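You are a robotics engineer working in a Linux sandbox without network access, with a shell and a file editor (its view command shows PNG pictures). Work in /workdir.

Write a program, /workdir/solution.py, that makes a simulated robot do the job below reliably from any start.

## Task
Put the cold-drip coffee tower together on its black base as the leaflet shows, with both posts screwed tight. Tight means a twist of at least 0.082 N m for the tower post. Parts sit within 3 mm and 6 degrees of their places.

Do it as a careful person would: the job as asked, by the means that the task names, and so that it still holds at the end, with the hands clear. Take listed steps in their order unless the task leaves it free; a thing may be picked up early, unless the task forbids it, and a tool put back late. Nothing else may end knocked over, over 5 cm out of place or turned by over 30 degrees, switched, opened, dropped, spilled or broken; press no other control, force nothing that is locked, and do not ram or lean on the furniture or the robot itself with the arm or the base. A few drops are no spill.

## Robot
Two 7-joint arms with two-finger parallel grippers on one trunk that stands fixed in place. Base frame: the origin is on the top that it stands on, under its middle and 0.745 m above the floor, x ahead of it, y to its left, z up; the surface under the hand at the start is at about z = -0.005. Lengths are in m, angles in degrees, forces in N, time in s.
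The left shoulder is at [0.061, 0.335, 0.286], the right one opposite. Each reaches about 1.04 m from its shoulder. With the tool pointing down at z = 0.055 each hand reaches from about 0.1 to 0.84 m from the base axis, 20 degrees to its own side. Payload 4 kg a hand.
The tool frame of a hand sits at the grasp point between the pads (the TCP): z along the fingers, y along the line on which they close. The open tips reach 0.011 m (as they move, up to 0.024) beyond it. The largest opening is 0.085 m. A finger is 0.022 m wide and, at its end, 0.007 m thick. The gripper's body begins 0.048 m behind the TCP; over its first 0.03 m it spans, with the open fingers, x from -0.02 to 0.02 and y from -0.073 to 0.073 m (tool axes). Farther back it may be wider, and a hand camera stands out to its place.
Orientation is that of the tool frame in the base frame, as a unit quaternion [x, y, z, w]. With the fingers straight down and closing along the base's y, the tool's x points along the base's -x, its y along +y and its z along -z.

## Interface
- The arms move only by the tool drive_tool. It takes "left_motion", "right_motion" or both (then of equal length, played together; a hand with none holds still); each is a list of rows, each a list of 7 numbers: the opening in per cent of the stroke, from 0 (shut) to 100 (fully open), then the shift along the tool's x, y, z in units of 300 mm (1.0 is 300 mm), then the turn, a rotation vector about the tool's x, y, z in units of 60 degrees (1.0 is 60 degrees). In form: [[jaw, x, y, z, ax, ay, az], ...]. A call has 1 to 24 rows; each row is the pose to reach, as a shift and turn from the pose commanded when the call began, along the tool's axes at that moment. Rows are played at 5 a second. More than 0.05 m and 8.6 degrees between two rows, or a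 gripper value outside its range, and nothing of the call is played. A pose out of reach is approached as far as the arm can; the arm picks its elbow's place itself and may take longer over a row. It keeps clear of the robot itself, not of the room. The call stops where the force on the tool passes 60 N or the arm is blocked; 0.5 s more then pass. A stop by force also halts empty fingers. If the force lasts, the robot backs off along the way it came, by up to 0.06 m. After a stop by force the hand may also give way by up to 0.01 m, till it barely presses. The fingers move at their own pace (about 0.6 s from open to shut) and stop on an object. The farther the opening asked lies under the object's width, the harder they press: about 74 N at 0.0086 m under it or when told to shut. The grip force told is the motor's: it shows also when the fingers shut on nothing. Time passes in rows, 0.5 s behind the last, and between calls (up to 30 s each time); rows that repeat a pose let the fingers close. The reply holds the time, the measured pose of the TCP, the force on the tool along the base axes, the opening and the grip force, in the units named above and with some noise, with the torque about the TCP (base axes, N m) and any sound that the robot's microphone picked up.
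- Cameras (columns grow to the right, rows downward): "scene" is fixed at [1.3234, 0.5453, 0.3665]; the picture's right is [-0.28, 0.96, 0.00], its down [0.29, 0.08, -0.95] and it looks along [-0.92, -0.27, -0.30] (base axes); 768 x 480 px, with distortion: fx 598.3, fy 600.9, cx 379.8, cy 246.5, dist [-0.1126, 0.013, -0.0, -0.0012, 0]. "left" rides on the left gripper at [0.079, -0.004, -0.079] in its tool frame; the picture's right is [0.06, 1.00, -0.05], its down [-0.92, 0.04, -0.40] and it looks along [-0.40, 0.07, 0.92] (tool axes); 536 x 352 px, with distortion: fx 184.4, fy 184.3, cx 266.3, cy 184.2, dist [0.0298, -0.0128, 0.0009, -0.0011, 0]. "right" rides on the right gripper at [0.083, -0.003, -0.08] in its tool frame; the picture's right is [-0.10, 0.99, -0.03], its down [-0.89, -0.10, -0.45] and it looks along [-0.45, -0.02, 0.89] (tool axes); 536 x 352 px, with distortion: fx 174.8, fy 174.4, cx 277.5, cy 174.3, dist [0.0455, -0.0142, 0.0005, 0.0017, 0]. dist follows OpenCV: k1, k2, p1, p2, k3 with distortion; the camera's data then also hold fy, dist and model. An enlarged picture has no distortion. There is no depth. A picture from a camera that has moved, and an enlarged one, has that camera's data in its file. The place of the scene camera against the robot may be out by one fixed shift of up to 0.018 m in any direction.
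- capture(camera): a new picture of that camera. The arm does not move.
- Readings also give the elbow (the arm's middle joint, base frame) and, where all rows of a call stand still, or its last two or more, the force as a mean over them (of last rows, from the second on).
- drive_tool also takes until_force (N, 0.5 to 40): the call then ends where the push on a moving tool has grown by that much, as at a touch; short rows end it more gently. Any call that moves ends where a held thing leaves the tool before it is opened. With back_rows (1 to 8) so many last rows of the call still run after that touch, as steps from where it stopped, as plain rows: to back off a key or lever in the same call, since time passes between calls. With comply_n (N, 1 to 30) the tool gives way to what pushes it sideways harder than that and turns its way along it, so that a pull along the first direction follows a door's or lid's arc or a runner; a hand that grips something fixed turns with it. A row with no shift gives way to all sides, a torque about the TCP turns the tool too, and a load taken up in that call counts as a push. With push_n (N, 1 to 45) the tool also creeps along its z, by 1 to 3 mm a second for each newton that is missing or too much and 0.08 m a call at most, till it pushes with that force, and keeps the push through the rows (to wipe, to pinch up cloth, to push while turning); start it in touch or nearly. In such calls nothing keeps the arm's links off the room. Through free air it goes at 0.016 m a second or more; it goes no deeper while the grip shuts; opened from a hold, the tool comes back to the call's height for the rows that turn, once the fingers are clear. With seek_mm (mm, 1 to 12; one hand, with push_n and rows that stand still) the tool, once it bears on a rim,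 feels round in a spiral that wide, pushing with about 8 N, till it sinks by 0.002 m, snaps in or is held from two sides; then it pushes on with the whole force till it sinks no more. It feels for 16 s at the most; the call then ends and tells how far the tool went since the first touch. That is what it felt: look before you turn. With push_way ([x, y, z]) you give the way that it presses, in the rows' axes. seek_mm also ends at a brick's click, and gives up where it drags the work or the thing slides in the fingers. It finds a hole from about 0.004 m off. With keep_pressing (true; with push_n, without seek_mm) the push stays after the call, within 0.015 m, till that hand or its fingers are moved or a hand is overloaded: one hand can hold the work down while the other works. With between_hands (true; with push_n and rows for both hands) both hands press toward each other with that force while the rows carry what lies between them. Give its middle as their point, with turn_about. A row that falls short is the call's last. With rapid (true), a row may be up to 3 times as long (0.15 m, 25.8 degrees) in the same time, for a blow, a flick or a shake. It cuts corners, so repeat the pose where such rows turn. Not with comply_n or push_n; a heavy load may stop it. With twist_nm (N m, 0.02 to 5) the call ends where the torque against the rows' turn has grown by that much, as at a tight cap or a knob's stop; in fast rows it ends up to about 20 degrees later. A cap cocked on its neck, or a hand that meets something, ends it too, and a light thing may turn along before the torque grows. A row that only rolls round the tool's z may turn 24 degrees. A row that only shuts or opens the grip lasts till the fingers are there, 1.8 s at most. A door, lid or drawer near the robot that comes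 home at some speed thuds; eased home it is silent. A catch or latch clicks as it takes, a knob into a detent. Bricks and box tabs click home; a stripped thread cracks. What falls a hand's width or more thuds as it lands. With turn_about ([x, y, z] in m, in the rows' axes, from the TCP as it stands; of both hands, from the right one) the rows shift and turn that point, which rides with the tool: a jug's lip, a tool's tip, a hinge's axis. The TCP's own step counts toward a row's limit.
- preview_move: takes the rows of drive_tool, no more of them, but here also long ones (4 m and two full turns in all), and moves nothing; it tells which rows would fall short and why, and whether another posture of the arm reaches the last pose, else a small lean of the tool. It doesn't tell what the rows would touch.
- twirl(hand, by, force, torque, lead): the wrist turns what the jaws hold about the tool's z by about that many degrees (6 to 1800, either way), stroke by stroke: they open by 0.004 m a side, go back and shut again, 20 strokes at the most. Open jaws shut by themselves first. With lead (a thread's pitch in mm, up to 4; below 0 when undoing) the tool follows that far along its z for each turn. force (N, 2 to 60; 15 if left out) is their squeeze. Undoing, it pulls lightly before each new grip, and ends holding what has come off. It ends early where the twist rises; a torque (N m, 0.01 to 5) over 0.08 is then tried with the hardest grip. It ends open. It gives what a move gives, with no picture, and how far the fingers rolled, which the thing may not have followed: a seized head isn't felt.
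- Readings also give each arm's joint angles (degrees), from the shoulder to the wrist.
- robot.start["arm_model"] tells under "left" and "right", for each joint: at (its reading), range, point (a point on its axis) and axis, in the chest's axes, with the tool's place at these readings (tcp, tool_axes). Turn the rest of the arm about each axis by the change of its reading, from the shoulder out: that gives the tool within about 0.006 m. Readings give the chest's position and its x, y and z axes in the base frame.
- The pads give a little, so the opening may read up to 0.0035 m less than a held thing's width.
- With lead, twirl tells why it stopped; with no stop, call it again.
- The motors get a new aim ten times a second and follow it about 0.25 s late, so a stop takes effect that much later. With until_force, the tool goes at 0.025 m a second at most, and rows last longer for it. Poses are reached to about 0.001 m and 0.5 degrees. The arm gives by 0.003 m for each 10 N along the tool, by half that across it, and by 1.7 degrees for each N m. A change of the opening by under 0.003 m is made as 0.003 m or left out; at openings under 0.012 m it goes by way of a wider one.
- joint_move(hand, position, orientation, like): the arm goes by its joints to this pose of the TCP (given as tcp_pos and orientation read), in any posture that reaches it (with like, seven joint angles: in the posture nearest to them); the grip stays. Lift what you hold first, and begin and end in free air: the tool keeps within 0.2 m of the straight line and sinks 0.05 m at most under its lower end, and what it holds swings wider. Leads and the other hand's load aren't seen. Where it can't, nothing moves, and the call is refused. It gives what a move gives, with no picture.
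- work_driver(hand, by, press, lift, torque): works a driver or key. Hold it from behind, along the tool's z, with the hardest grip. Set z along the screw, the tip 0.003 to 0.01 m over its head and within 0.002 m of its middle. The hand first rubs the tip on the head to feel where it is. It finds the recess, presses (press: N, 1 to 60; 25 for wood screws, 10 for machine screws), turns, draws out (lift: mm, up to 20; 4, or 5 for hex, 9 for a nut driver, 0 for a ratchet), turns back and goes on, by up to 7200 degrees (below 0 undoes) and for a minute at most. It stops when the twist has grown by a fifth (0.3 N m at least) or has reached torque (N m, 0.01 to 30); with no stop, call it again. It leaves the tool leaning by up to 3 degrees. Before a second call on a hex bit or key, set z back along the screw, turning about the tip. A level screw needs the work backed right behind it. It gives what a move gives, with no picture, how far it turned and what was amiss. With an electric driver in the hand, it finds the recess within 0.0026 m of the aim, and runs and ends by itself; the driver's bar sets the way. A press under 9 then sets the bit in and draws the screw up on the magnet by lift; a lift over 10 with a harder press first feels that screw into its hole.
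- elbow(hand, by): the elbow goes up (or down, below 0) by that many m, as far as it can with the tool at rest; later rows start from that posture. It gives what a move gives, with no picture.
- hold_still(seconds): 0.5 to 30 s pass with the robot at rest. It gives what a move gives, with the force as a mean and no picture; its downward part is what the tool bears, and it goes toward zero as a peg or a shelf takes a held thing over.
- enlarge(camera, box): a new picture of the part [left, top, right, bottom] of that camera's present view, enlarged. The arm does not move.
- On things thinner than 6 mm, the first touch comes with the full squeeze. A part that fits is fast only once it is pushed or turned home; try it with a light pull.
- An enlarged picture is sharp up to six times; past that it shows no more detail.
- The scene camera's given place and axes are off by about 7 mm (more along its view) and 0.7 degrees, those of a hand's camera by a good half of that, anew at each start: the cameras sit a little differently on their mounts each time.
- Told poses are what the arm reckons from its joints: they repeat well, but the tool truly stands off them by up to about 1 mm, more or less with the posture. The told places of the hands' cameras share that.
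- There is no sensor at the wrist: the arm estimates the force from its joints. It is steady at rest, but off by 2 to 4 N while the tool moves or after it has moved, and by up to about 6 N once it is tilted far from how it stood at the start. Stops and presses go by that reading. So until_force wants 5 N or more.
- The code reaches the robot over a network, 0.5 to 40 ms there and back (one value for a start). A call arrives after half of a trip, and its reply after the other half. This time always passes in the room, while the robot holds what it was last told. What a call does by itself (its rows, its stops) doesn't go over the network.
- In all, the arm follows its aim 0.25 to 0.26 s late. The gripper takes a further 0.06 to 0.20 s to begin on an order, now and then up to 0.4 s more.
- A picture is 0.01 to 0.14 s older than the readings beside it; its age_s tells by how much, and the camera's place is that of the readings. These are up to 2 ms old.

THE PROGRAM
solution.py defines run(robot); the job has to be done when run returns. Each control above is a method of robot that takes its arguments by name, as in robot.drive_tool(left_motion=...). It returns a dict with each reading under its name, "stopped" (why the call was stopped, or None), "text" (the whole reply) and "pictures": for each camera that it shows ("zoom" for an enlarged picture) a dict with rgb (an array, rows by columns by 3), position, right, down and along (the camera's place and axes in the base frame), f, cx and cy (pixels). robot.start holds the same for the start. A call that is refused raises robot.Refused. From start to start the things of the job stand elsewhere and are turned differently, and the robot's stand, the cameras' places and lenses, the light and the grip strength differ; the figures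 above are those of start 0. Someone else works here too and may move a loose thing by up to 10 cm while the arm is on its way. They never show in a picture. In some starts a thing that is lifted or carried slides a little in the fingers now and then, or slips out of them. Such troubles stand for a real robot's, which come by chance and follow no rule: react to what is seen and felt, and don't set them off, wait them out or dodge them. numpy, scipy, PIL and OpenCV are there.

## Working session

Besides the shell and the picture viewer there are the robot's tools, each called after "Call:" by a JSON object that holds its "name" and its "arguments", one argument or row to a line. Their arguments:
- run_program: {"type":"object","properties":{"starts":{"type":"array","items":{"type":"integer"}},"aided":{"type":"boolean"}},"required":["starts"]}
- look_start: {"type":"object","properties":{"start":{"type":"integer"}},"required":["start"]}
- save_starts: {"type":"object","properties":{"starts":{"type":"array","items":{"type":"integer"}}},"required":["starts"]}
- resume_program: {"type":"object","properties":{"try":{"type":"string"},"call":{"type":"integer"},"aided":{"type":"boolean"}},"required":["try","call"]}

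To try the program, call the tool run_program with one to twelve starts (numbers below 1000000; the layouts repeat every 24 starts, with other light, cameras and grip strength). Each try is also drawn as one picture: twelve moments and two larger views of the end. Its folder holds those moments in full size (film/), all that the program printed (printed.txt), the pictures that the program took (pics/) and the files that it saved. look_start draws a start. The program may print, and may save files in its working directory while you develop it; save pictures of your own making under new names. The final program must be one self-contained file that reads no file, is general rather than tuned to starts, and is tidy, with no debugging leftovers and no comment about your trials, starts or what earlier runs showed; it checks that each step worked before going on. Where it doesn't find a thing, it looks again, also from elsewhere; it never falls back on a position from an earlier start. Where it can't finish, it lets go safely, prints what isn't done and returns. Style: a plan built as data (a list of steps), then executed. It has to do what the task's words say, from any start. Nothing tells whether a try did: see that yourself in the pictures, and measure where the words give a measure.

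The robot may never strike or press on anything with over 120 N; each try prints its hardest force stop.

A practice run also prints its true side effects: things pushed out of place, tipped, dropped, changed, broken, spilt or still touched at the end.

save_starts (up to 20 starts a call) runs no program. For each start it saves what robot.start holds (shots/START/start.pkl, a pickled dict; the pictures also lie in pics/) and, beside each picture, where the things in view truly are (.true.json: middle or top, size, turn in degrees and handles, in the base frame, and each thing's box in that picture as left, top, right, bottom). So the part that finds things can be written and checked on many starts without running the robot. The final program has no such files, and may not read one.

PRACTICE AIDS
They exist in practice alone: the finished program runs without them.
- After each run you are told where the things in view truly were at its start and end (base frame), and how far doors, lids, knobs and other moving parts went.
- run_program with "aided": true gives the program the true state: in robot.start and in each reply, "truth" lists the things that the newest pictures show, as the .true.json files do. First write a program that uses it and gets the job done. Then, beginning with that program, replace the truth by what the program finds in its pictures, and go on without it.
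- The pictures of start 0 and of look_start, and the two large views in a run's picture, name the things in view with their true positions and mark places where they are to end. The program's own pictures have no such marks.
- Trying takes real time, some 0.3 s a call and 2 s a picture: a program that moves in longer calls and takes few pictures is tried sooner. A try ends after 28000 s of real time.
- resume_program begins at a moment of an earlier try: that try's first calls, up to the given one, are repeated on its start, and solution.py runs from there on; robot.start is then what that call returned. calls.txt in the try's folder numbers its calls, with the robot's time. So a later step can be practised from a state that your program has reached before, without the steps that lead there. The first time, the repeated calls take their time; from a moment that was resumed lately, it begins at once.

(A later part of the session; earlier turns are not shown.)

```bash
cd /workdir && cat src/60_bench.py
```

```text
# ------------------------------------------------------------------- bench

# Each hand's survey: the place looked at along and across the base, and the tool's two leans and roll.
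SURVEY = {
    "left": [(-0.05, 0.04, 0, 0, 90), (0, 0.02, 0, 0, -90), (0.25, 0.03, -10, -20, -90), (-0.25, 0.03, 0, 15, -90)],
    "right": [(0.28, 0.05, 10, 0, 90), (0.05, 0, 0, 0, 180), (-0.08, 0, 0, 0, 0), (-0.25, 0.06, 30, 5, 90)],
}
CEILING = 0.28


def grid(xs, ys, zs):
    return np.stack(np.meshgrid(xs, ys, zs), -1).reshape(-1, 3)


def best_of(fits):
    return max(fits, key=lambda found: found.score * min(1, found.seen / 0.2))


def sits(thing, seat):
    """Whether the thing is the part that the seat stands for, and in its place."""
    off = thing.middle - seat.middle
    ends = 0 if thing.shape.round else abs(thing.pose[:3, 0] @ seat.pose[:3, 1]) * thing.extent
    return (thing.kind == seat.kind and max(norm(off[:2]), off[2], -off[2] / 2, ends) < 2.8 * MM
            and angle(thing.axis, UP) < 5)


class Bench:
    """What is known of the bench, and the ways to look at it and to move over it."""

    def __init__(self, rig):
        self.rig, self.floor = rig, CEILING
        self.fixed, self.loose, self.built = [], [], {}
        self.base, self.mat_colour, self.clutter = None, None, 0.0
        self.chance = np.random.default_rng(0)

    @property
    def mat(self):
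        return next(thing for thing in self.fixed if thing.kind == "mat")

    def things(self, but=None):
        return [thing for thing in self.fixed + self.loose + list(self.built.values()) if thing is not but]

    def obstacles(self, but=None):
        """The things, and the room under the built shelves, which no hand reaches from above."""
        return self.things(but) + [Thing("shade", thing.pose @ shift(z=-SHAPES["shade"].top * thing.scale), thing.scale)
                                   for thing in self.built.values() if not thing.shape.round]

    def near(self, thing, but=None):
        """The things that may hide this one."""
        return [other for other in self.things(but or thing) if other.kind not in ("mat", "stick", "leaflet")
                and (other in self.built.values() or norm(other.middle - thing.middle) < 0.15 + other.extent)]

    def way(self, arm, goal):
        """The way to a pose, passing over the loose parts, since any of them may have been moved."""
        return route(arm, goal, self.things(), self.floor, self.floor + 0.1 if arm.held else CEILING)

    def travel(self, arm, goal):
        stations = self.way(arm, goal)
        if not stations:
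            raise Trouble("there is no free way for the arm")
        arm.drive(arm.forward(stations[0]))
        note("   travel", arm.name, len(stations) - 1, np.round(arm.joints - stations[0]))
        for stage in zip(stations, stations[1:]):
            if not arm.swing(stage[1]):
                arm.follow(arm.forward(sweep(arm, stage, 28 * MM)))
        if norm(arm.aim[:3, 3] - goal[:3, 3]) > 3 * MM:
            arm.drive(goal, 25 * MM)

    def is_parked(self, arm):
        return norm(arm.tool[:3, 3] - arm.home[:3, 3]) < 0.02

    def park(self, arm):
        """Take an arm home, after the other one if that is in its way."""
        other = self.rig.other(arm)
        if self.is_parked(arm):
            return
        if not self.is_parked(other) and not self.way(arm, arm.home):
            self.travel(other, other.home)
        self.travel(arm, arm.home)

    def aim(self, arm, point, distance, wanted):
        """Bring the hand's camera to look at a point, if it can get there."""
        goal = nearest_free(arm, vantages(arm, point, distance), wanted, self.things(), CEILING)
        if goal is not None:
            self.travel(arm, goal)
        return goal is not None

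    def area(self, pitch, margin=0.0):
        """Points over the mat and the table round it."""
        points = grid(np.arange(-0.09, 1.1, pitch), np.arange(-0.79, 0.8, pitch), self.base.pose[2, 3])
        u, v, _ = within(self.base.pose, points).T
        return points[np.maximum(abs(u) - 0.47, abs(v - 0.03) - 0.26) < margin + pitch / 2]

    def holders(self, base):
        return [Thing(kind, base.pose @ shift(*np.multiply(at, base.scale)), base.scale) for kind, *at in HOLDERS]

    def guess_base(self, pictures):
        """The base, roughly, from pictures of cameras that are not yet calibrated."""
        guesses = [Thing("base", shift(z=0.025) @ turn("z", yaw), 0.96 * MM) for yaw in range(0, 180, 6)]
        patches = [(x, y, 0.2) for x in (0.3, 0.7) for y in (-0.2, 0.2)]
        places = search(guesses, grains(pictures, (0.5, 0, 0), 3 * MM), patches, 8 * MM, 12)
        slack = dict(shifts=(6, 6, 6), turns=(0, 0, 3), doubt=5 * MM)
        rough = best_of(fit(place.at(place.pose @ turn("z", flip)), pictures, **slack)
                        for place in places for flip in (0, 180)).thing
        found = best_of(fit(Thing("base", rough.pose @ turn("z", flip), scale * MM), pictures, **slack)
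                        for flip in (0, 180) for scale in (0.9, 0.93, 0.96, 0.99, 1.02))
        mat = fit(self.holders(found.thing)[0], pictures, (3, 3, 3), (0, 0, 1), doubt=5 * MM)
        return found.thing if found.score > 0.4 and mat.score > 0.12 else None

    def find_base(self, pictures):
        table = grid(np.arange(0.1, 0.9, 0.04), np.arange(-0.4, 0.4, 0.04), 0.02)
        self.base = self.guess_base(pictures)
        for arm in self.rig.arms.values():
            if self.base is None and self.aim(arm, (0.45, 0.3 * arm.shoulder[1], 0.02), 0.46, arm.home):
                pictures = pictures + [arm.camera.mosaic(table)]
                self.park(arm)
                self.base = self.guess_base(pictures)
        if self.base is None:
            raise Trouble("the black base is not to be seen")

    def calibrate(self, pictures, things, anchors, doubts):
        """Fit the base and the things, then the cameras to them, with less doubt each round."""
        things = [self.base] + things
        for doubt in doubts:
            fits = [fit(thing, pictures, [1 + doubt] * 3, (0, 0, 0 if thing.shape.round else 0.3 + doubt / 2),
                        others=self.near(thing), doubt=doubt * MM) for thing in things]
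            adjust([found for found in fits if found.score > 0.35 or found is fits[0]], anchors)
            for thing, found in zip(things, fits):
                thing.pose, thing.scale = found.thing.pose, fits[0].thing.scale

    def line_up(self, picture):
        """Shift a fixed camera across its view until it has the base in its place."""
        frame = pose(picture.pose[:3, :3], self.base.middle)
        starts = grid(np.arange(-32, 33, 8), np.arange(-32, 33, 8), 0) * MM @ frame[:3, :3].T
        found = best_of(fit(Group([self.base], shift(*start)), [picture], (3, 3, 6), (0.3, 0.3, 0.5), frame, starts=4)
                        for start in starts)
        note("line up", found.score, np.round(step_between(frame, found.thing.pose @ frame) / ([MM] * 3 + [DEG] * 3), 2))
        picture.camera.fix = inv(picture.told) @ inv(found.thing.pose) @ picture.pose

    def follow_tower(self, pictures, hiding=()):
        """Measure the base anew, for it is loose; what is built goes with it."""
        others = self.near(self.base) + list(hiding)
        for spread in (0, 8, 25, 60):
            steps = self.chance.normal(size=(2 * spread + 1, 6)) * spread * (MM, MM, 0, 0, 0, DEG / 2)
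            found = best_of(fit(self.base.at(nudged(self.base.pose, step)), pictures, (off, off, 0), (0, 0, 0.7 * off),
                                None, others, 0.7 * MM, 20, 600) for step in steps for off in (1, 5))
            note("  tower", found.score, found.seen, np.round(step_between(self.base.pose, found.thing.pose) / ([MM] * 3 + [DEG] * 3), 2))
            if found.quality > 0.68:
                moved = found.thing.pose @ inv(self.base.pose)
                for thing in [self.base, *self.built.values()]:
                    thing.pose = moved @ thing.pose
                return
        raise Trouble("the base is not where it was")

    def anchor(self, picture):
        """The fit of a hand's open fingers in a picture of its own camera."""
        pads = Thing("pads", picture.told @ inv(picture.camera.mount) @ shift(y=0.28 * MM), MM)
        picture.blockers = picture.blockers[:0]
        starts = grid((-3, 0, 3), (-2, 2), (-3, 0, 3)) * MM
        found = best_of(fit(pads.at(pads.pose @ shift(*start)), [picture], (2, 2, 2), (0.3, 0.3, 0.3),
                            doubt=0.02 * MM, starts=20) for start in starts)
        return [found._replace(thing=pads)] if found.score > 0.72 else []

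    def overview(self):
        room = grid(np.arange(0.1, 0.85, 0.04), np.arange(-0.42, 0.47, 0.04), (0, 0.12, 0.25))
        return self.rig.cameras["scene"].mosaic(room)

    def tour(self, arm, stray=0, spread=1):
        """Pictures of the bench from one hand; the places may stray from the usual ones and be spread wider."""
        for view in SURVEY[arm.name]:
            u, v, side, ahead, roll = view + stray * self.chance.normal(size=5) * (0.04, 0.04, 10, 10, 20)
            wanted = self.base.pose @ turn("x", side) @ turn("y", ahead) @ turn("z", roll) @ turn("x", 180)
            points = apply(self.base.pose, np.array([(u * spread, v, 0), (u, v, 0)]))
            if any(self.aim(arm, point, 0.44, wanted) for point in points):
                yield arm.camera.mosaic(self.area(0.02, 0.1 * (stray + spread)))

    def survey(self):
        """Look over the whole bench with all cameras."""
        rig, fingers = self.rig, []
        first = [arm.camera.first_picture() for arm in rig.arms.values()]
        for arm in rig.arms.values():
            arm.drive(shift(z=max(0, CEILING + 0.08 - arm.tool[2, 3])) @ arm.tool)
        for arm in rig.arms.values():
            arm.swing(arm.posture(arm.home))
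        for arm in rig.arms.values():
            self.park(arm)
        pictures = [self.overview()]
        self.find_base(first + pictures)
        for arm in rig.arms.values():
            for picture in self.tour(arm):
                if pictures[-1].camera is not arm.camera:
                    fingers.append(arm.camera.close_up(apply(arm.tool, SHAPES["pads"].points * MM)))
                pictures.append(picture)
            self.park(arm)
        self.study(pictures, fingers)

    def review(self, spread, hints):
        """Look over the bench again and find what has moved; hints are steps whose part may be near its seat."""
        pictures = [self.overview()]
        for arm in self.rig.arms.values():
            arm.opening = STROKE
            pictures += self.tour(arm, 1, spread)
            self.park(arm)
        self.take_stock(pictures, hints)

    def take_stock(self, pictures, hints):
        """Find the loose parts, then see whether those on top of the tower still sit."""
        self.follow_tower(pictures)
        known = [self.refined(thing, pictures, thing) for thing in self.loose]
        known += [self.refined(Thing(kind, thing.pose, thing.scale), pictures, thing)
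                  for kind in self.missing() for thing in self.loose if thing.shape.round]
        self.loose = []
        self.accept(known, 0.8)
        self.locate(pictures, hints, known)
        if "funnel" in self.built:
            self.follow_carafe(pictures)
        for step in reversed(PLAN):
            part = self.built.get(step.name)
            if part and step.action == "put" and step.kind != "post" and self.is_on_top(part):
                found = self.seated(part, pictures, 0.3 * MM)
                if found.seen > 0.8 and (found.quality < 0.55 or not sits(found.thing, part)):
                    note("DISPLACED", step.name, found.quality, found.seen)
                    del self.built[step.name]
                    self.locate(pictures, hints + [step], [])

    def follow_carafe(self, pictures):
        """Measure the carafe and its funnel anew, for a jolt makes them slide on the pad."""
        parts = [self.built["carafe"], self.built["funnel"]]
        others = [other for other in self.near(parts[0]) if other not in parts]
        still, *slid = (fit(Group(parts, shift(*start * MM)), pictures, (2, 2, 0), (0, 0, 0), parts[0].pose, others)
                        for start in grid((0, -6, 6, -12, 12), (0, -6, 6, -12, 12), 0))
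        found = best_of(slid) if best_of(slid).score > still.score + 0.05 else still
        note("  carafe", still.score, found.score, found.seen, np.round(found.thing.pose[:2, 3] / MM, 1))
        for part in parts if found.score > 0.33 else []:
            part.pose = found.thing.pose @ part.pose

    def is_on_top(self, part):
        """Whether nothing lies over the part."""
        return not any(other.bounds[1][2] > part.bounds[1][2] and norm((other.middle - part.middle)[:2]) < part.extent
                       for other in [*self.loose, *self.built.values()] if other.kind != "post")

    def seat(self, step):
        """The part as the plan wants it."""
        base = self.base
        return Thing(step.kind, base.pose @ shift(*np.multiply((step.x, step.y, step.z), base.scale)), base.scale)

    def seated(self, part, pictures, doubt):
        """The fit of a part that is built in: where it was put, unless it clearly is askew."""
        lean, twist = min(1, 50 / part.shape.extent), 0 if part.shape.round else 0.5
        snug, askew = (fit(part, pictures, (k, k, k), (k * lean, k * lean, twist), part.pose, self.near(part),
                           doubt, 10 * k, 900) for k in (1, 4))
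        note("  sits", part.kind, snug.score, askew.score, snug.seen, *[np.round(step_between(part.pose, f.thing.pose) / ([MM] * 3 + [DEG] * 3), 1) for f in (snug, askew)])
        return askew if askew.score > snug.score + 0.08 else snug

    def is_off_centre(self, step):
        return norm((self.built[step.name].middle - self.seat(step).middle)[:2]) > 2 * MM

    def study(self, pictures, fingers):
        """Calibrate the cameras and find everything in the survey's pictures."""
        anchors = [found for picture in fingers for found in self.anchor(picture)]
        adjust([], anchors)
        self.calibrate([picture for picture in pictures if picture.camera.arm], [], anchors, (5, 2.5))
        for picture in pictures:
            if not picture.camera.arm:
                self.line_up(picture)
        self.calibrate(pictures, [], anchors, [2.5])
        anchors = [found for picture in fingers for found in self.anchor(picture)]
        for doubt in (2, 1.2, 0.7):
            self.calibrate(pictures, self.holders(self.base)[:5], anchors, [doubt])
        self.fixed = [self.base] + self.holders(self.base)
        self.floor = self.base.point(0, 0, TABLE_Z)[2]
        self.mat_colour = colour(fit(self.mat, pictures, (1, 1, 1), (0, 0, 0)))
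        self.fixed.append(self.find_leaflet(pictures))
        self.locate(pictures, [], [])
        self.calibrate(pictures, self.holders(self.base)[:5] + self.loose, anchors, (0.5, 0.3))
        self.fixed[1:-1] = self.holders(self.base)
        self.loose = [self.settled(thing) for thing in self.loose]
        if not self.missing():
            self.clutter = bustle(self.unexplained(pictures), self.area(0.01, np.inf), [])

    def level(self, z):
        """A pose at x = y = 0, turned like the base and z of its millimetres over it."""
        return pose(self.base.pose[:3, :3], (0, 0, self.base.point(0, 0, z)[2]))

    def find_leaflet(self, pictures):
        scale, foot = self.base.scale, self.base.point(0, -210, 0)
        guesses = [Thing("leaflet", self.level(TABLE_Z) @ turn("z", yaw) @ turn("x", -60) @ shift(y=-150 * scale), scale)
                   for yaw in range(-20, 21, 2)]
        edges = grains(pictures, foot, 2.5 * MM)
        places = search(guesses, edges, [(*foot[:2], 0.13)], 5 * MM, 2)
        return best_of(fit(place, pictures, (4, 4, 1), (1, 0, 1), frame=pose(self.base.pose[:3, :3], place.middle))
                       for place in places).thing

    def guesses(self, kind, tilts, levels):
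        """The part at x = y = 0, tilted to all sides and with its lowest point on each level."""
        shape, things = SHAPES[kind], []
        for tilt, z in itertools.product(tilts, levels):
            count = int(np.clip(0.8 * shape.extent * (np.sin(tilt * DEG) if shape.round else 1), 1, 90))
            for yaw in np.arange(0, 360 if tilt else 180, 360 / count):
                thing = Thing(kind, self.level(z) @ turn("z", yaw) @ turn("x", tilt), self.base.scale)
                things.append(thing.at(shift(*-thing.middle[:2], thing.pose[2, 3] - thing.skin()[:, 2].min()) @ thing.pose))
        return things

    def rating(self, found):
        """About 1 for a true find, by its outline, its colour and whether it rests on something."""
        if found.seen < 0.25:
            return 0.0
        thing, tint = found.thing, colour(found) - self.mat_colour
        off = np.abs(np.array([tint.mean(), tint[0] - tint[1]]) - LOOKS[thing.kind]) / (0.35, 0.15)
        odd = min(np.maximum(off - 1, 0).sum(), 4) * (0.1 if thing.axis[2] > 0.9 else 0.04)
        points = thing.skin(300)
        ground = self.floor + self.on_mat(points) * self.mat.shape.top * thing.scale
        gaps = [max(0, other.distance(points).min()) for other in self.things()
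                if norm(other.middle - thing.middle) < other.extent + thing.extent]
        gap = min([(points[:, 2] - ground).min()] + gaps)
        return (found.quality - odd - np.clip(40 * abs(gap) - 0.1, 0, 0.4) - 0.1 / (1 + 2 * found.seen)
                + 0.03 * (thing.axis[2] - 1))

    def overlaps(self, thing, depth):
        """Whether the thing would stand deeper than that in a known one, or round it."""
        for other in self.things():
            if other.kind not in ("mat", "stick") and norm(other.middle - thing.middle) < other.extent + thing.extent:
                inside = min(other.distance(thing.skin()).min(), thing.distance(other.skin()).min()) < -depth
                apart = norm(other.middle - thing.middle) / thing.scale
                if inside or (other in self.loose and apart < max(other.shape.girth, thing.shape.girth) + 4):
                    return True
        return Lump(np.vstack(COLUMNS)).distance(thing.middle[None])[0] < 0

    def refined(self, thing, pictures, but=None):
        """Fit a rough guess again and again while that helps."""
        found, others = Fit(thing, 0.0, 0.0, []), self.near(thing, but)
        lean = min(5, 150 / thing.shape.extent)
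        turns = (lean, lean, 0 if thing.shape.round else 2)
        for _ in range(3):
            frame = pose(found.thing.pose[:3, :3], found.thing.middle)
            again = fit(found.thing, pictures, (2.5, 2.5, 2.5), turns, frame, others, starts=6, most=150)
            gain, found = again.score - found.score, best_of([again, found])
            if gain < 0.03 or found.score < 0.27:
                break
        return found

    def likeliest(self, found):
        """The best of a fit and its look-alikes: turned end for end and, if it is long or lies, slid along its axis."""
        pictures = [t.picture for t in found.traces]
        slides = range(-32, 33, 8) if found.thing.kind == "post" or abs(found.thing.axis[2]) < 0.8 else [0]
        fits = [found] + [self.refined(thing.at(thing.pose @ shift(z=slide * thing.scale)), pictures)
                          for slide in slides for thing in (found.thing, found.thing.flipped())]
        note("   alike", np.array([self.rating(f) for f in fits]))
        return max(fits, key=self.rating)

    def settled(self, thing):
        """The thing set plumb, if it is so within what the cameras can tell."""
        if thing.kind in TWO_SIDED and thing.axis[2] < 0:
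            thing = thing.flipped()
        if angle(thing.axis, UP) > 90 / thing.shape.extent:
            return thing
        plumb = thing.at(aligned(thing.pose, UP))
        return plumb.at(shift(*thing.middle - plumb.middle) @ plumb.pose)

    def missing(self):
        """How many parts of each kind are neither built in nor known to lie about."""
        return (Counter(step.kind for step in PLAN if step.action == "put")
                - Counter(thing.kind for thing in [*self.loose, *self.built.values()]))

    def next_best(self, thing, fits):
        """The rating of the thing's kind at the best other free place, or what a part yet unseen is worth."""
        return max([0.6] + [self.rating(found) for found in fits
                            if found.thing.kind == thing.kind and self.missing()[thing.kind] == 1
                            and norm(found.thing.middle - thing.middle) > 20 * MM
                            and not self.overlaps(found.thing, 6 * MM)])

    def is_outdone(self, found, fits):
        """Whether another missing part is likelier at that place; a fit may show just a piece of a taller part."""
        thing = found.thing
        rivals = [rival for rival in fits if rival.thing.kind != thing.kind and rival.thing.kind in self.missing()
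                  and norm((rival.thing.middle - thing.middle)[:2]) < 8 * MM and self.rating(rival) > 0.58]
        lead, *leads = (self.rating(one) - self.next_best(one.thing, fits)
                        + 0.2 * np.sign(one.thing.shape.top - thing.shape.top) for one in [found] + rivals)
        return any(other > lead for other in leads)

    def accept(self, fits, least):
        """Take the best fits of missing parts for true, down to that rating."""
        fits = [found for found in fits if found.quality > least - 0.1]
        for found in sorted(fits, key=self.rating, reverse=True):
            if found.thing.kind in self.missing() and self.rating(found) > least - 0.1 \
                    and not self.overlaps(found.thing, (30 if found.thing.kind == "post" else 6) * MM):
                found = self.likeliest(found)
                if self.rating(found) > least and not (self.overlaps(found.thing, 3 * MM) or self.is_outdone(found, fits)):
                    self.loose.append(self.settled(found.thing))
                    note("found", found.thing.kind, self.rating(found), np.round(found.thing.middle / MM), angle(found.thing.axis, UP))

    def unexplained(self, pictures):
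        screens = [thing for thing in self.fixed + self.loose if thing.shape.round or thing.kind == "leaflet"]
        return grains(pictures, self.base.middle, 2 * MM, self.things(), screens)

    def clues(self, edges):
        """Places (x, y) where something unknown seems to lie, the likeliest first."""
        points = self.area(0.01, np.inf)
        thick = bustle(edges, points, [thing for thing in self.built.values() if thing.middle[2] > self.floor + 0.06])
        thick = (thick - 0.8 * self.clutter) / (1 + (self.mat.distance(points) / 0.2) ** 2)
        while thick.max() > 0:
            point = points[thick.argmax()]
            note("   clue", np.round(point[:2] / MM), 100 * thick.max())
            thick[norm(points - point) < 45 * MM] = 0
            yield point[:2]

    def near_misses(self, fits):
        """Places (x, y) of the best fits of missing parts that have not been good enough."""
        fits = [found for found in fits if found.thing.kind in self.missing() and found.quality > 0.55
                and not self.overlaps(found.thing, 6 * MM)]
        return [found.thing.middle[:2] for found in sorted(fits, key=self.rating)[-1:]]

    def candidates(self, kind, edges, tilts, levels, patches, count):
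        """Fits of the part at its best few places."""
        pitch = (4 if SHAPES[kind].extent < 70 else 6) * MM
        places = search(self.guesses(kind, tilts, levels), edges, patches, pitch, 25)
        places = [place for place in places if not self.overlaps(place, 7 * MM)][:count]
        return [self.refined(self.lifted(place), list(edges)) for place in places]

    def lifted(self, thing):
        """The thing raised onto the mat, if it is sunk into it."""
        depth = self.level(MAT_Z)[2, 3] - thing.skin()[:, 2].min()
        return thing.at(shift(z=max(0, depth) * (self.on_mat(thing.skin()).mean() > 0.6)) @ thing.pose)

    def on_mat(self, points):
        """Which of the points lie over the mat."""
        return (np.abs(within(self.mat.pose, points)[:, :2]) < (self.mat.shape.stretch - 3) * self.mat.scale).all(1)

    def locate(self, pictures, hints, fits):
        """Look for the missing parts: standing anywhere, then lying or at any tilt where there are clues."""
        patches = [(x, y, 0.07) for x, y, _ in self.area(0.14)]
        fits = fits + [self.refined(self.seat(step), pictures) for step in hints]
        for _ in range(2):
            edges = self.missing() and self.unexplained(pictures)
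            for kind, count in self.missing().items():
                levels = [MAT_Z, TABLE_Z if SHAPES[kind].round else MAT_Z + 12]
                fits = fits + self.candidates(kind, edges, [0], levels, patches, 3 + 2 * count)
            self.accept(fits, 0.8)
        seats = [(self.seat(step).middle[:2], step.z + np.arange(0, max(45, step.rims[0] + 7), 7)) for step in hints]
        for count, depth, any_tilt in ((4, 5, False), (2, 16, False), (4, 8, True), (2, 25, False), (16, 4, False)):
            if not self.missing():
                return
            edges = self.unexplained(pictures)
            places = [*self.near_misses(fits), *itertools.islice(self.clues(edges), count)]
            for place, levels in [(place, [TABLE_Z, MAT_Z, MAT_Z + 10, 0]) for place in places] + seats:
                for kind in self.missing():
                    shape = SHAPES[kind]
                    tilts = range(0, 181, 12) if any_tilt else {0, 12, 90, *shape.rests()}
                    patch = (*place, 0.02 + 0.4 * MM * shape.extent)
                    fits = fits + self.candidates(kind, edges, tilts, levels, [patch], depth)
                self.accept(fits, 0.75)
        self.accept(fits, 0.58)
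```

```bash
cd /workdir && cat src/40_arms.py src/50_routes.py
```

```text
# ----------------------------------------------------------------- cameras

class Camera:
    """One of the robot's cameras; fix corrects its told pose."""

    def __init__(self, rig, name):
        self.rig, self.name, self.lens = rig, name, rig.robot.start["pictures"][name]
        self.arm = rig.arms.get(name)
        self.mount = (inv(self.arm.tool) if self.arm else np.eye(4)) @ told_pose(self.lens)
        self.size = np.array(self.lens["rgb"].shape[1::-1])
        self.fix = np.eye(4)
        self.doubt = [3] * 3 + [0.4] * 3 if self.arm else [12] * 3 + [0.7] * 3

    @property
    def pose(self):
        return (self.arm.tool if self.arm else np.eye(4)) @ self.mount @ self.fix

    def pixels(self, points, view=None):
        """Where points fall in the plain picture, with its distortion."""
        seen = within(self.pose if view is None else view, points)
        flat = seen[:, :2] / np.maximum(seen[:, 2:], norm(seen[:, :2])[:, None] / 2)
        square, lens = dot(flat, flat)[:, None], self.lens
        bend = 1 + lens["dist"][0] * square + lens["dist"][1] * square ** 2
        return flat * bend * (lens["f"], lens["fy"]) + (lens["cx"], lens["cy"])

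    def covers(self, points, view=None):
        pixels = self.pixels(points, view)
        return ((pixels > 0) & (pixels < self.size)).all(1)

    def _enlarge(self, middle, zoom):
        half = self.size / (2 * np.clip(zoom, 1.02, 6))
        middle = np.clip(middle, half, self.size - half)
        box = [int(round(v)) for v in np.r_[middle - half, middle + half]]
        shot = self.rig.robot.enlarge(camera=self.name, box=box)["pictures"]["zoom"]
        if self.arm:
            self.arm.tool = told_pose(shot) @ inv(self.mount)
        return shot

    def blockers(self):
        spheres = np.vstack(COLUMNS + [arm.spheres() for arm in self.rig.arms.values()])
        return spheres[norm(spheres[:, :3] - self.pose[:3, 3]) > spheres[:, 3] + 15 * MM]

    def first_picture(self):
        """The picture from the start, freed of its distortion."""
        lens = self.lens
        bent, plain = (np.array([(lens["f"], 0, lens["cx"]), (0, fy, lens["cy"]), (0, 0, 1)])
                       for fy in (lens["fy"], lens["f"]))
        rgb = cv2.undistort(lens["rgb"], bent, np.array(lens["dist"]), None, plain)
        return Picture(self, dict(lens, rgb=rgb), self.blockers())

    def close_up(self, points, margin=8 * MM):
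        """An enlarged picture of the points and a margin round them."""
        pixels = self.pixels((points + np.r_[np.eye(3), -np.eye(3)][:, None] * margin).reshape(-1, 3))
        low, high = np.clip([pixels.min(0), pixels.max(0)], 0, self.size)
        return Picture(self, self._enlarge((low + high) / 2, min(self.size / (high - low + 1))), self.blockers())

    def mosaic(self, points, tiles=3):
        """One picture put together from the enlarged tiles that hold the points."""
        cells = (self.pixels(points[self.covers(points)]) / self.size * tiles).astype(int)
        cells, counts = np.unique(cells, axis=0, return_counts=True)
        shots = [self._enlarge((cell + 0.5) * self.size / tiles, 0.92 * tiles)
                 for cell in cells[counts > 0.015 * counts.sum()]] or [self._enlarge(self.size / 2, 1)]
        f = max(shot["f"] for shot in shots)
        spans = np.array([(np.array([(0, 0), shot["rgb"].shape[1::-1]]) - (shot["cx"], shot["cy"])) * f / shot["f"]
                          for shot in shots])
        low = spans[:, 0].min(0)
        size = [int(v) for v in spans[:, 1].max(0) - low]
        total = np.zeros(size[::-1] + [4], np.float32)
        for shot, span in zip(shots, spans):
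            inner = np.pad(np.ones(np.subtract(shot["rgb"].shape[:2], 2), np.uint8), 1)
            fade = cv2.distanceTransform(inner, cv2.DIST_L1, 3)[..., None]
            total += cv2.warpAffine(np.dstack([shot["rgb"] * fade, fade]),
                                    np.c_[np.eye(2) * f / shot["f"], span[0] - low], size)
        rgb = np.round(total[..., :3] / np.maximum(total[..., 3:], 1e-3)).astype(np.uint8)
        covered = ndimage.minimum_filter(total[..., 3] > 0, 11, mode="constant")
        return Picture(self, dict(shots[0], f=f, cx=-low[0], cy=-low[1], rgb=rgb, covered=covered), self.blockers())


# -------------------------------------------------------------------- arms

STROKE = 85 * MM
LEAST_MOVE = np.r_[[1.1 * MM] * 3, [0.55 * DEG] * 3]
UPPER_ARM, FOREARM, HAND = 0.4208, 0.3143, 0.3095


def chain(start, end, radius, count):
    """Spheres (x, y, z, radius) along a line."""
    centres = np.moveaxis(np.linspace(start, end, count), 0, -2)
    return np.concatenate([centres, np.full(centres.shape[:-1] + (1,), radius)], -1)


def carried(poses, spheres):
    """Spheres given in the pose or poses, in the outer frame."""
    centres = apply(poses, spheres[:, :3])
    return np.concatenate([centres, np.broadcast_to(spheres[:, 3:], centres.shape[:-1] + (1,))], -1)


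COLUMNS = [chain((0, 0, 0), (0, 0, 0.1), 0.058, 4), chain((0, 0, 0.15), (-0.08, 0, 0.9), 0.035, 16),
           chain((0.06, 0.33, 0), (0.06, 0.33, 0.29), 0.055, 8),
           chain((0.06, -0.33, 0), (0.06, -0.33, 0.29), 0.055, 8)]


def finger_tip(width):
    """How far the tips stand beyond the TCP at this opening; the fingers swing on links."""
    return np.sqrt((57 * MM) ** 2 - (width / 2 - 5.5 * MM) ** 2) - 32.4 * MM


def finger_spheres(width):
    gap, tip = width / MM / 2, finger_tip(width) / MM
    side = np.vstack([chain((x, gap + 3.5, tip - 3.5), (x, gap + 3.5, tip - 34), 3.5, 7) for x in (-7.5, -2.5, 2.5, 7.5)]
                     + [chain((x, gap + 10, tip - 10), (x, gap + 10, tip - 38), 3.5, 6) for x in (-6, 0, 6)])
    return np.vstack([side, side * (1, -1, 1, 1)]) * MM


def body_spheres(width, lens):
    """The hand behind its fingers; lens is its camera's pose in the tool frame."""
    gap, tip = width / MM / 2, finger_tip(width) / MM
    camera = lens[:3, 3] / MM - 21 * lens[:3, 2]
    rim = np.arange(18, 180, 36) * DEG
    side = np.vstack(
        [chain((x, gap + 16, tip - 47), (x, gap + 26, tip - 51), 7, 2) for x in (-7, 7)]
        + [chain((x, gap + 27, tip - 58), (x, 56 + 0.22 * gap, -66 - 0.52 * gap), 7, 4) for x in (-6, 6)]
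        + [chain((0.65 * x, gap + 8, tip - 44), (x, 13, -80), 7, 6) for x in (-12.5, 0, 12.5)]
        + [chain((-5, y, -59), (5, y, -59), 10, 2) for y in (5, 15)]
        + [chain((x, 12, -155), (x, 34, -155), 14, 2) for x in (48, 66)]
        + [chain((x, 12, -93), (x, 12, -117), 8, 3) for x in (-37, -48)]
        + [chain((0, 8, -80), (0, 27, -87), 16, 2), chain((-48, 0, -93), (-48, 0, -117), 8, 3),
           np.c_[28 * np.cos(rim), 28 * np.sin(rim), np.full(5, -113), np.full(5, 11)]])
    middle = [chain((0, 0, -140), (0, 0, -220), 40, 4), chain((0, 0, -260), (0, 0, -310), 52, 3),
              chain((40, 0, -124), camera, 7, 5), np.r_[camera, 20]]
    return np.vstack([side, side * (1, -1, 1, 1)] + middle) * MM


def leeway(joints):
    """How many degrees the joints have to spare, with the wrist well out from the shoulder."""
    heading, lean, _, bend, swivel, nod, roll = np.moveaxis(joints, -1, 0)
    out = UPPER_ARM * np.sin(lean * DEG) + FOREARM * np.sin((lean + bend) * DEG)
    return np.min([115 - abs(heading), bend - 22, 141 - bend, 165 - abs(swivel), 112 - abs(nod), 165 - abs(roll),
                   (out - 0.17) * 200], axis=0)


class Arm:
    """One arm: its newest readings, its kinematics and its plain moves."""

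    def __init__(self, rig, name):
        self.rig, self.name = rig, name
        start = rig.robot.start
        model = start["arm_model"][name]
        self.shoulder = np.add(start["chest position"], np.multiply(model["point"][0], (1, 1, 0)))
        self.sense = -np.sign(model["axis"][0][2])
        side = np.sign(self.shoulder[1])
        self.home = shift(0.27, 0.62 * side, 0.4) @ turn("z", -120 * side) @ turn("y", 180)
        self.read(start)
        self.aim, self.opening, self.held = self.tool, min(self.width, STROKE), None

    def read(self, reply):
        axes = Rotation.from_quat(reply[self.name + "_orientation"]).as_matrix()
        self.tool = pose(axes, reply[self.name + "_tcp_pos"])
        self.joints = np.array(reply[self.name + "_joint angles"])
        self.elbow = np.array(reply[self.name + "_elbow"])
        self.width = reply[self.name + "_grip_width"]
        self.force = np.array(reply.get(self.name + "_mean force", reply[self.name + "_wrist_force"]))

    @property
    def camera(self):
        return self.rig.cameras[self.name]

    @property
    def load(self):
        """The held thing, where it is now."""
        return self.held.at(self.tool @ self.held.pose)

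    def posture(self, tools, like=np.zeros(7)):
        """Joint angles with the elbow up and the wrist turned most nearly as in like."""
        wrist = tools[..., :3, 3] - HAND * tools[..., :3, 2] - self.shoulder
        heading = np.arctan2(wrist[..., 1], wrist[..., 0]) / DEG
        fold = np.clip((dot(wrist, wrist) - UPPER_ARM ** 2 - FOREARM ** 2) / (2 * UPPER_ARM * FOREARM), -1, 1)
        bend = np.arccos(fold) / DEG
        lean = (np.arctan2(norm(wrist[..., :2]), wrist[..., 2])
                - np.arctan2(FOREARM * np.sin(bend * DEG), UPPER_ARM + FOREARM * fold)) / DEG
        hand = (turn("z", -self.sense * like[4]) @ turn("y", -lean - bend) @ turn("z", -heading)
                @ tools @ turn("z", 180 - self.sense * like[6]))
        way = np.where(hand[..., 0, 2] < 0, -1, 1)
        swivel = like[4] + self.sense * np.arctan2(way * hand[..., 1, 2], way * hand[..., 0, 2]) / DEG
        nod = way * np.arccos(np.clip(hand[..., 2, 2], -1, 1)) / DEG
        roll = like[6] + self.sense * np.arctan2(way * hand[..., 2, 1], -way * hand[..., 2, 0]) / DEG
        return np.stack([-self.sense * heading, lean, 0 * lean, bend, swivel, nod, roll], -1)

    def elbows(self, tools):
        """The elbow's places for these poses of the tool."""
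        joints = self.posture(tools)
        upper = turn("z", -self.sense * joints[..., 0]) @ turn("y", joints[..., 1])
        return self.shoulder + UPPER_ARM * upper[..., :3, 2]

    def forward(self, joints):
        """The tool's poses for such joint angles as posture gives."""
        heading, lean, _, bend, swivel, nod, roll = np.moveaxis(joints, -1, 0)
        return (shift(*self.shoulder) @ turn("z", -self.sense * heading) @ turn("y", lean) @ shift(z=UPPER_ARM)
                @ turn("y", bend) @ shift(z=FOREARM) @ turn("z", self.sense * swivel) @ turn("y", nod)
                @ shift(z=HAND) @ turn("z", self.sense * roll + 180))

    def spheres(self, tools=None, width=None, held=None):
        """Spheres that fill the arm and what it holds, as it stands or at other poses."""
        tools, elbows = (self.tool, self.elbow) if tools is None else (tools, self.elbows(tools))
        width = self.width if width is None else width
        hand = [finger_spheres(width), body_spheres(width, self.camera.mount @ self.camera.fix)]
        if held:
            hand.append(np.pad(held.skin(), ((0, 0), (0, 1))))
        wrists = tools[..., :3, 3] - HAND * tools[..., :3, 2]
        return np.concatenate([carried(tools, np.vstack(hand)), chain(wrists, elbows, 0.05, 7),
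                               chain(elbows, (elbows + self.shoulder) / 2, 0.055, 4)], -2)

    def follow(self, poses, **options):
        """Go through the poses, one for each row; returns whether a touch has ended the move.

        Rows count from the commanded pose, which is not told; aim is an estimate of it.
        """
        jaw = float(np.clip(100 * self.opening / STROKE, 0, 100))
        units = np.r_[[0.3] * 3, [60 * DEG] * 3]
        for batch in np.array_split(poses, (len(poses) + 21) // 22):
            rows = [[jaw] + (step_between(np.eye(4), inv(self.aim) @ p) / units).tolist() for p in batch]
            stopped = self.rig.call("drive_tool", **{self.name + "_motion": rows}, **options)["stopped"]
            short = not stopped and "push_n" not in options and self.falls_short(batch[-1])
            lag = np.clip(0.6 * step_between(self.tool, batch[-1]), -LEAST_MOVE / 3, LEAST_MOVE / 3)
            self.aim = self.tool if stopped else nudged(self.tool, lag)
            self.check_grip()
            if short:
                raise Trouble("the arm does not reach there")
            if stopped and "until_force" not in options:
                raise Trouble(f"the move was {stopped}")
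            if stopped:
                return True
        return False

    def check_grip(self):
        if self.held and self.width < self.opening + 2 * MM:
            self.held = None
            raise Trouble("it has slipped out of the fingers")

    def falls_short(self, target):
        """Whether the tool stays far from the target, even after a moment to catch up."""
        if norm(self.tool[:3, 3] - target[:3, 3]) > 15 * MM:
            self.rig.call("hold_still", seconds=1)
        return norm(self.tool[:3, 3] - target[:3, 3]) > 15 * MM

    def drive(self, target, stride=30 * MM, **options):
        """Go straight to a pose."""
        return self.follow(line(self.aim, target, stride), **options)

    def ease(self, target):
        """Go slowly to a pose through what should be free air."""
        if self.drive(target, 5 * MM, until_force=9):
            raise Trouble("something is in the way")

    def lift(self, height):
        self.drive(shift(z=height) @ self.tool, 10 * MM)

    def settle(self, target, point, tolerance, twist):
        """Bring a point of the tool frame over where the target has it, and the heading within twist.

        The arm leaves out very short moves, so it steps aside and comes back.
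        """
        force = self.force
        self.ease(target)
        for tries in range(30):
            if norm(self.force) > norm(force) + 14:
                raise Trouble("something is in the way")
            off = step_between(self.tool @ shift(*point), target @ shift(*point))
            excess = np.abs(off) / (tolerance, tolerance, MM, 0.5 * DEG, 0.5 * DEG, twist * DEG)
            if excess.max() < 1 + tries / 12:
                note("   settled", tries, np.round(off / ([MM] * 3 + [DEG] * 3), 2))
                return
            worst = excess == excess.max()
            goal = nudged(self.tool, off * worst)
            aside = nudged(goal, 2.2 * LEAST_MOVE * np.sign(off) * worst)
            self.follow([aside, aside, goal])
        raise Trouble("the hand does not settle")

    def grip(self, opening):
        self.opening = opening
        self.follow([self.aim])

    def swing(self, joints):
        """Go by the joints to such angles as posture gives; returns whether the robot has found a way."""
        tool = self.forward(joints)
        try:
            reply = self.rig.call("joint_move", hand=self.name, position=tool[:3, 3].tolist(), like=joints.tolist(),
                                  orientation=Rotation.from_matrix(tool[:3, :3]).as_quat().tolist())
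        except Trouble:
            note("REFUSED swing", self.name, self.joints, joints)
            return False
        if reply["stopped"]:
            self.rig.call("hold_still", seconds=0.5)
        self.aim = self.tool
        self.check_grip()
        if reply["stopped"]:
            raise Trouble(f"the move was {reply['stopped']}")
        return True

    def twirl(self, **options):
        """Turn what the fingers hold; returns how far they rolled and whether the torque was reached."""
        reply = self.rig.call("twirl", hand=self.name, **options)
        self.aim, self.opening = self.tool, self.width
        note("  twirl", reply.get("fingers rolled"), reply["stopped"], reply.get("heard"))
        return reply.get("fingers rolled", 0), "torque asked" in (reply["stopped"] or "")


class Rig:
    """The robot with its arms and cameras."""

    def __init__(self, robot):
        self.robot = robot
        self.arms = {name: Arm(self, name) for name in ("left", "right")}
        self.cameras = {name: Camera(self, name) for name in ("left", "right", "scene")}

    def other(self, arm):
        return self.arms["left" if arm.name == "right" else "right"]

    def call(self, control, **arguments):
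        try:
            reply = getattr(self.robot, control)(**arguments)
        except self.robot.Refused as refusal:
            raise Trouble(f"{control} was refused: {refusal}") from None
        for arm in self.arms.values():
            arm.read(reply)
        return reply


# ------------------------------------------------------------------ routes

FAR = 30 * MM
WIDEST_SWING = (45, 25, 45, 35, 60, 45, 100)


class Lump:
    """An obstacle made of spheres."""

    def __init__(self, spheres):
        self.centres, self.radii = spheres[:, :3], spheres[:, 3]
        self.bounds = (self.centres - spheres[:, 3:]).min(0), (self.centres + spheres[:, 3:]).max(0)

    def distance(self, points):
        return (cdist(points, self.centres) - self.radii).min(1)


def trunk(other, elbow):
    """Sets of spheres for the trunk, and for the other arm up to its elbow with the room that the robot keeps."""
    return COLUMNS + [chain(other.shoulder, elbow, 0.088, 10)]


def robot_lumps(arm, slack=0.0):
    """The parts of the robot that this arm has to keep off, made smaller by slack."""
    other = arm.rig.other(arm)
    wrist = other.tool[:3, 3] - HAND * other.tool[:3, 2]
    hand = carried(other.tool, np.vstack([chain((0, 0, -0.04), (0, 0, -HAND), 0.075, 6), (0.06, 0, -0.12, 0.06)]))
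    return [Lump(spheres - (0, 0, 0, slack))
            for spheres in trunk(other, other.elbow) + [hand, chain(wrist, other.elbow, 0.06, 7)]]


def clearance(spheres, obstacles, floor):
    """The least gap, up to FAR, between each set of spheres and the obstacles or the floor."""
    flat = spheres.reshape(-1, 4)
    centres, reach = flat[:, :3], flat[:, 3:] + FAR
    bottom = flat[:, 2] - flat[:, 3]
    gap = np.minimum(bottom - floor, FAR)
    for obstacle in obstacles:
        low, high = obstacle.bounds
        near = np.flatnonzero(bottom < high[2] + FAR)
        near = near[np.abs(flat[near, 0] - (low[0] + high[0]) / 2) < (high[0] - low[0]) / 2 + reach[near, 0]]
        near = near[(np.abs(centres[near] - (low + high) / 2) < (high - low) / 2 + reach[near]).all(1)]
        if len(near):
            gap[near] = np.minimum(gap[near], obstacle.distance(centres[near]) - flat[near, 3])
    return gap.reshape(spheres.shape[:-1]).min(-1)


def sweep(arm, stations, stride):
    """Joint angles on straight lines through the stations, so close that the tool makes steps of about stride."""
    joints = np.vstack([np.linspace(a, b, 40) for a, b in zip(stations, stations[1:])])
    tools = arm.forward(joints)
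    turns = norm((tools[1:, :3, :3] - tools[:-1, :3, :3]).reshape(-1, 9)) / np.sqrt(2)
    done = np.r_[0, np.cumsum(np.maximum(norm(np.diff(tools[:, :3, 3], axis=0)), 0.29 * turns))]
    marks = np.linspace(0, done[-1], int(done[-1] / stride) + 2)
    return np.stack([np.interp(marks, done, column) for column in joints.T], -1)


def stages(stations):
    """The stations with more between them, so that no swing from one to the next is a wide one."""
    return np.vstack([stations[0]] + [np.linspace(a, b, int(np.max(np.abs(b - a) / WIDEST_SWING)) + 2)[1:]
                                      for a, b in zip(stations, stations[1:])])


def headroom(arm, tools, obstacles, level):
    """The arm's least gap to the obstacles and over the level, at each pose of the tool."""
    return clearance(arm.spheres(tools, arm.width if arm.held else arm.opening, arm.held), obstacles, level)


def rises(arm, start, like, obstacles, floor, deepest):
    """Poses straight over the start that can be reached from it; at first, things may overlap the arm so deep."""
    tools = shift(z=np.arange(0, 0.4, 0.01)) @ start
    gap, spare = headroom(arm, tools, obstacles, floor), leeway(arm.posture(tools, like))
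    least = np.clip(np.maximum.accumulate(gap) - MM, -deepest, MM)
    tools = tools[np.cumprod((gap >= least) & (spare >= min(spare[0] - 1, -3))) > 0]
    return np.concatenate([tools[:-1:3], tools[-1:]])


def route(arm, goal, things, floor, cruise):
    """Joint angles, if any, that lead from over the tool to over the goal; above the cruise level, if possible."""
    detours = np.random.default_rng(0).normal(size=(25, 7)) * (16, 10, 0, 22, 15, 18, 35)
    for level, margin, slack in ((cruise, 0.02, 0), (cruise, 0.02, 0.018), (floor, 0.02, 0.01), (floor, 0.009, 0.009)):
        obstacles, ends, options = things + robot_lumps(arm, slack), [], []
        for end, like, deepest in ((arm.tool, arm.joints, FAR), (goal, arm.posture(goal), MM)):
            tools = rises(arm, end, like, things + robot_lumps(arm), floor, deepest)
            tools = tools[headroom(arm, tools, obstacles, level) > margin]
            ends.append(zip(tools[:, 2, 3], arm.posture(tools, like)))
        for (a, first), (b, last) in itertools.product(*ends):
            options += [(a + b, [first, last])]
            options += [(a + b + 0.004 * norm(detour), [first, (first + last) / 2 + detour, last]) for detour in detours]
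        for _, stations in sorted(options, key=lambda option: option[0])[:900]:
            joints = sweep(arm, stations, 14 * MM)
            tools, spare = arm.forward(joints), leeway(joints)
            if spare.min() >= min(spare[0], spare[-1], 0) - 1 \
                    and all(headroom(arm, some, obstacles, level).min() > margin for some in (tools[::4], tools)):
                return list(stages(stations))
    return []


def vantages(arm, point, distance):
    """Tool poses from which the hand's camera looks at the point from that distance."""
    sights = np.concatenate([[turn("y", 180)]] + [turn("z", np.arange(0, 360, 30)) @ turn("y", 180 - tilt)
                                                  for tilt in (12, 24, 36, 48)])
    from_lens = turn("y", 12) @ shift(*-arm.camera.mount[:3, 3])
    rolls = shift(z=-distance) @ turn("z", np.arange(0, 360, 15)) @ from_lens
    return (shift(*point) @ sights[:, None] @ rolls).reshape(-1, 4, 4)


def nearest_free(arm, tools, wanted, obstacles, floor):
    """Of the poses that the arm can take with room to spare, the one turned most nearly as wanted."""
    tools = tools[leeway(arm.posture(tools)) > 6]
    tools = tools[np.argsort(norm((tools - wanted)[:, :3, :3].reshape(-1, 9)))]
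    for batch in np.array_split(tools, len(tools) // 40 + 1) if len(tools) else ():
        free = clearance(arm.spheres(batch, held=arm.held), obstacles + robot_lumps(arm), floor) > 22 * MM
        if free.any():
            return batch[free][0]
    return None
```

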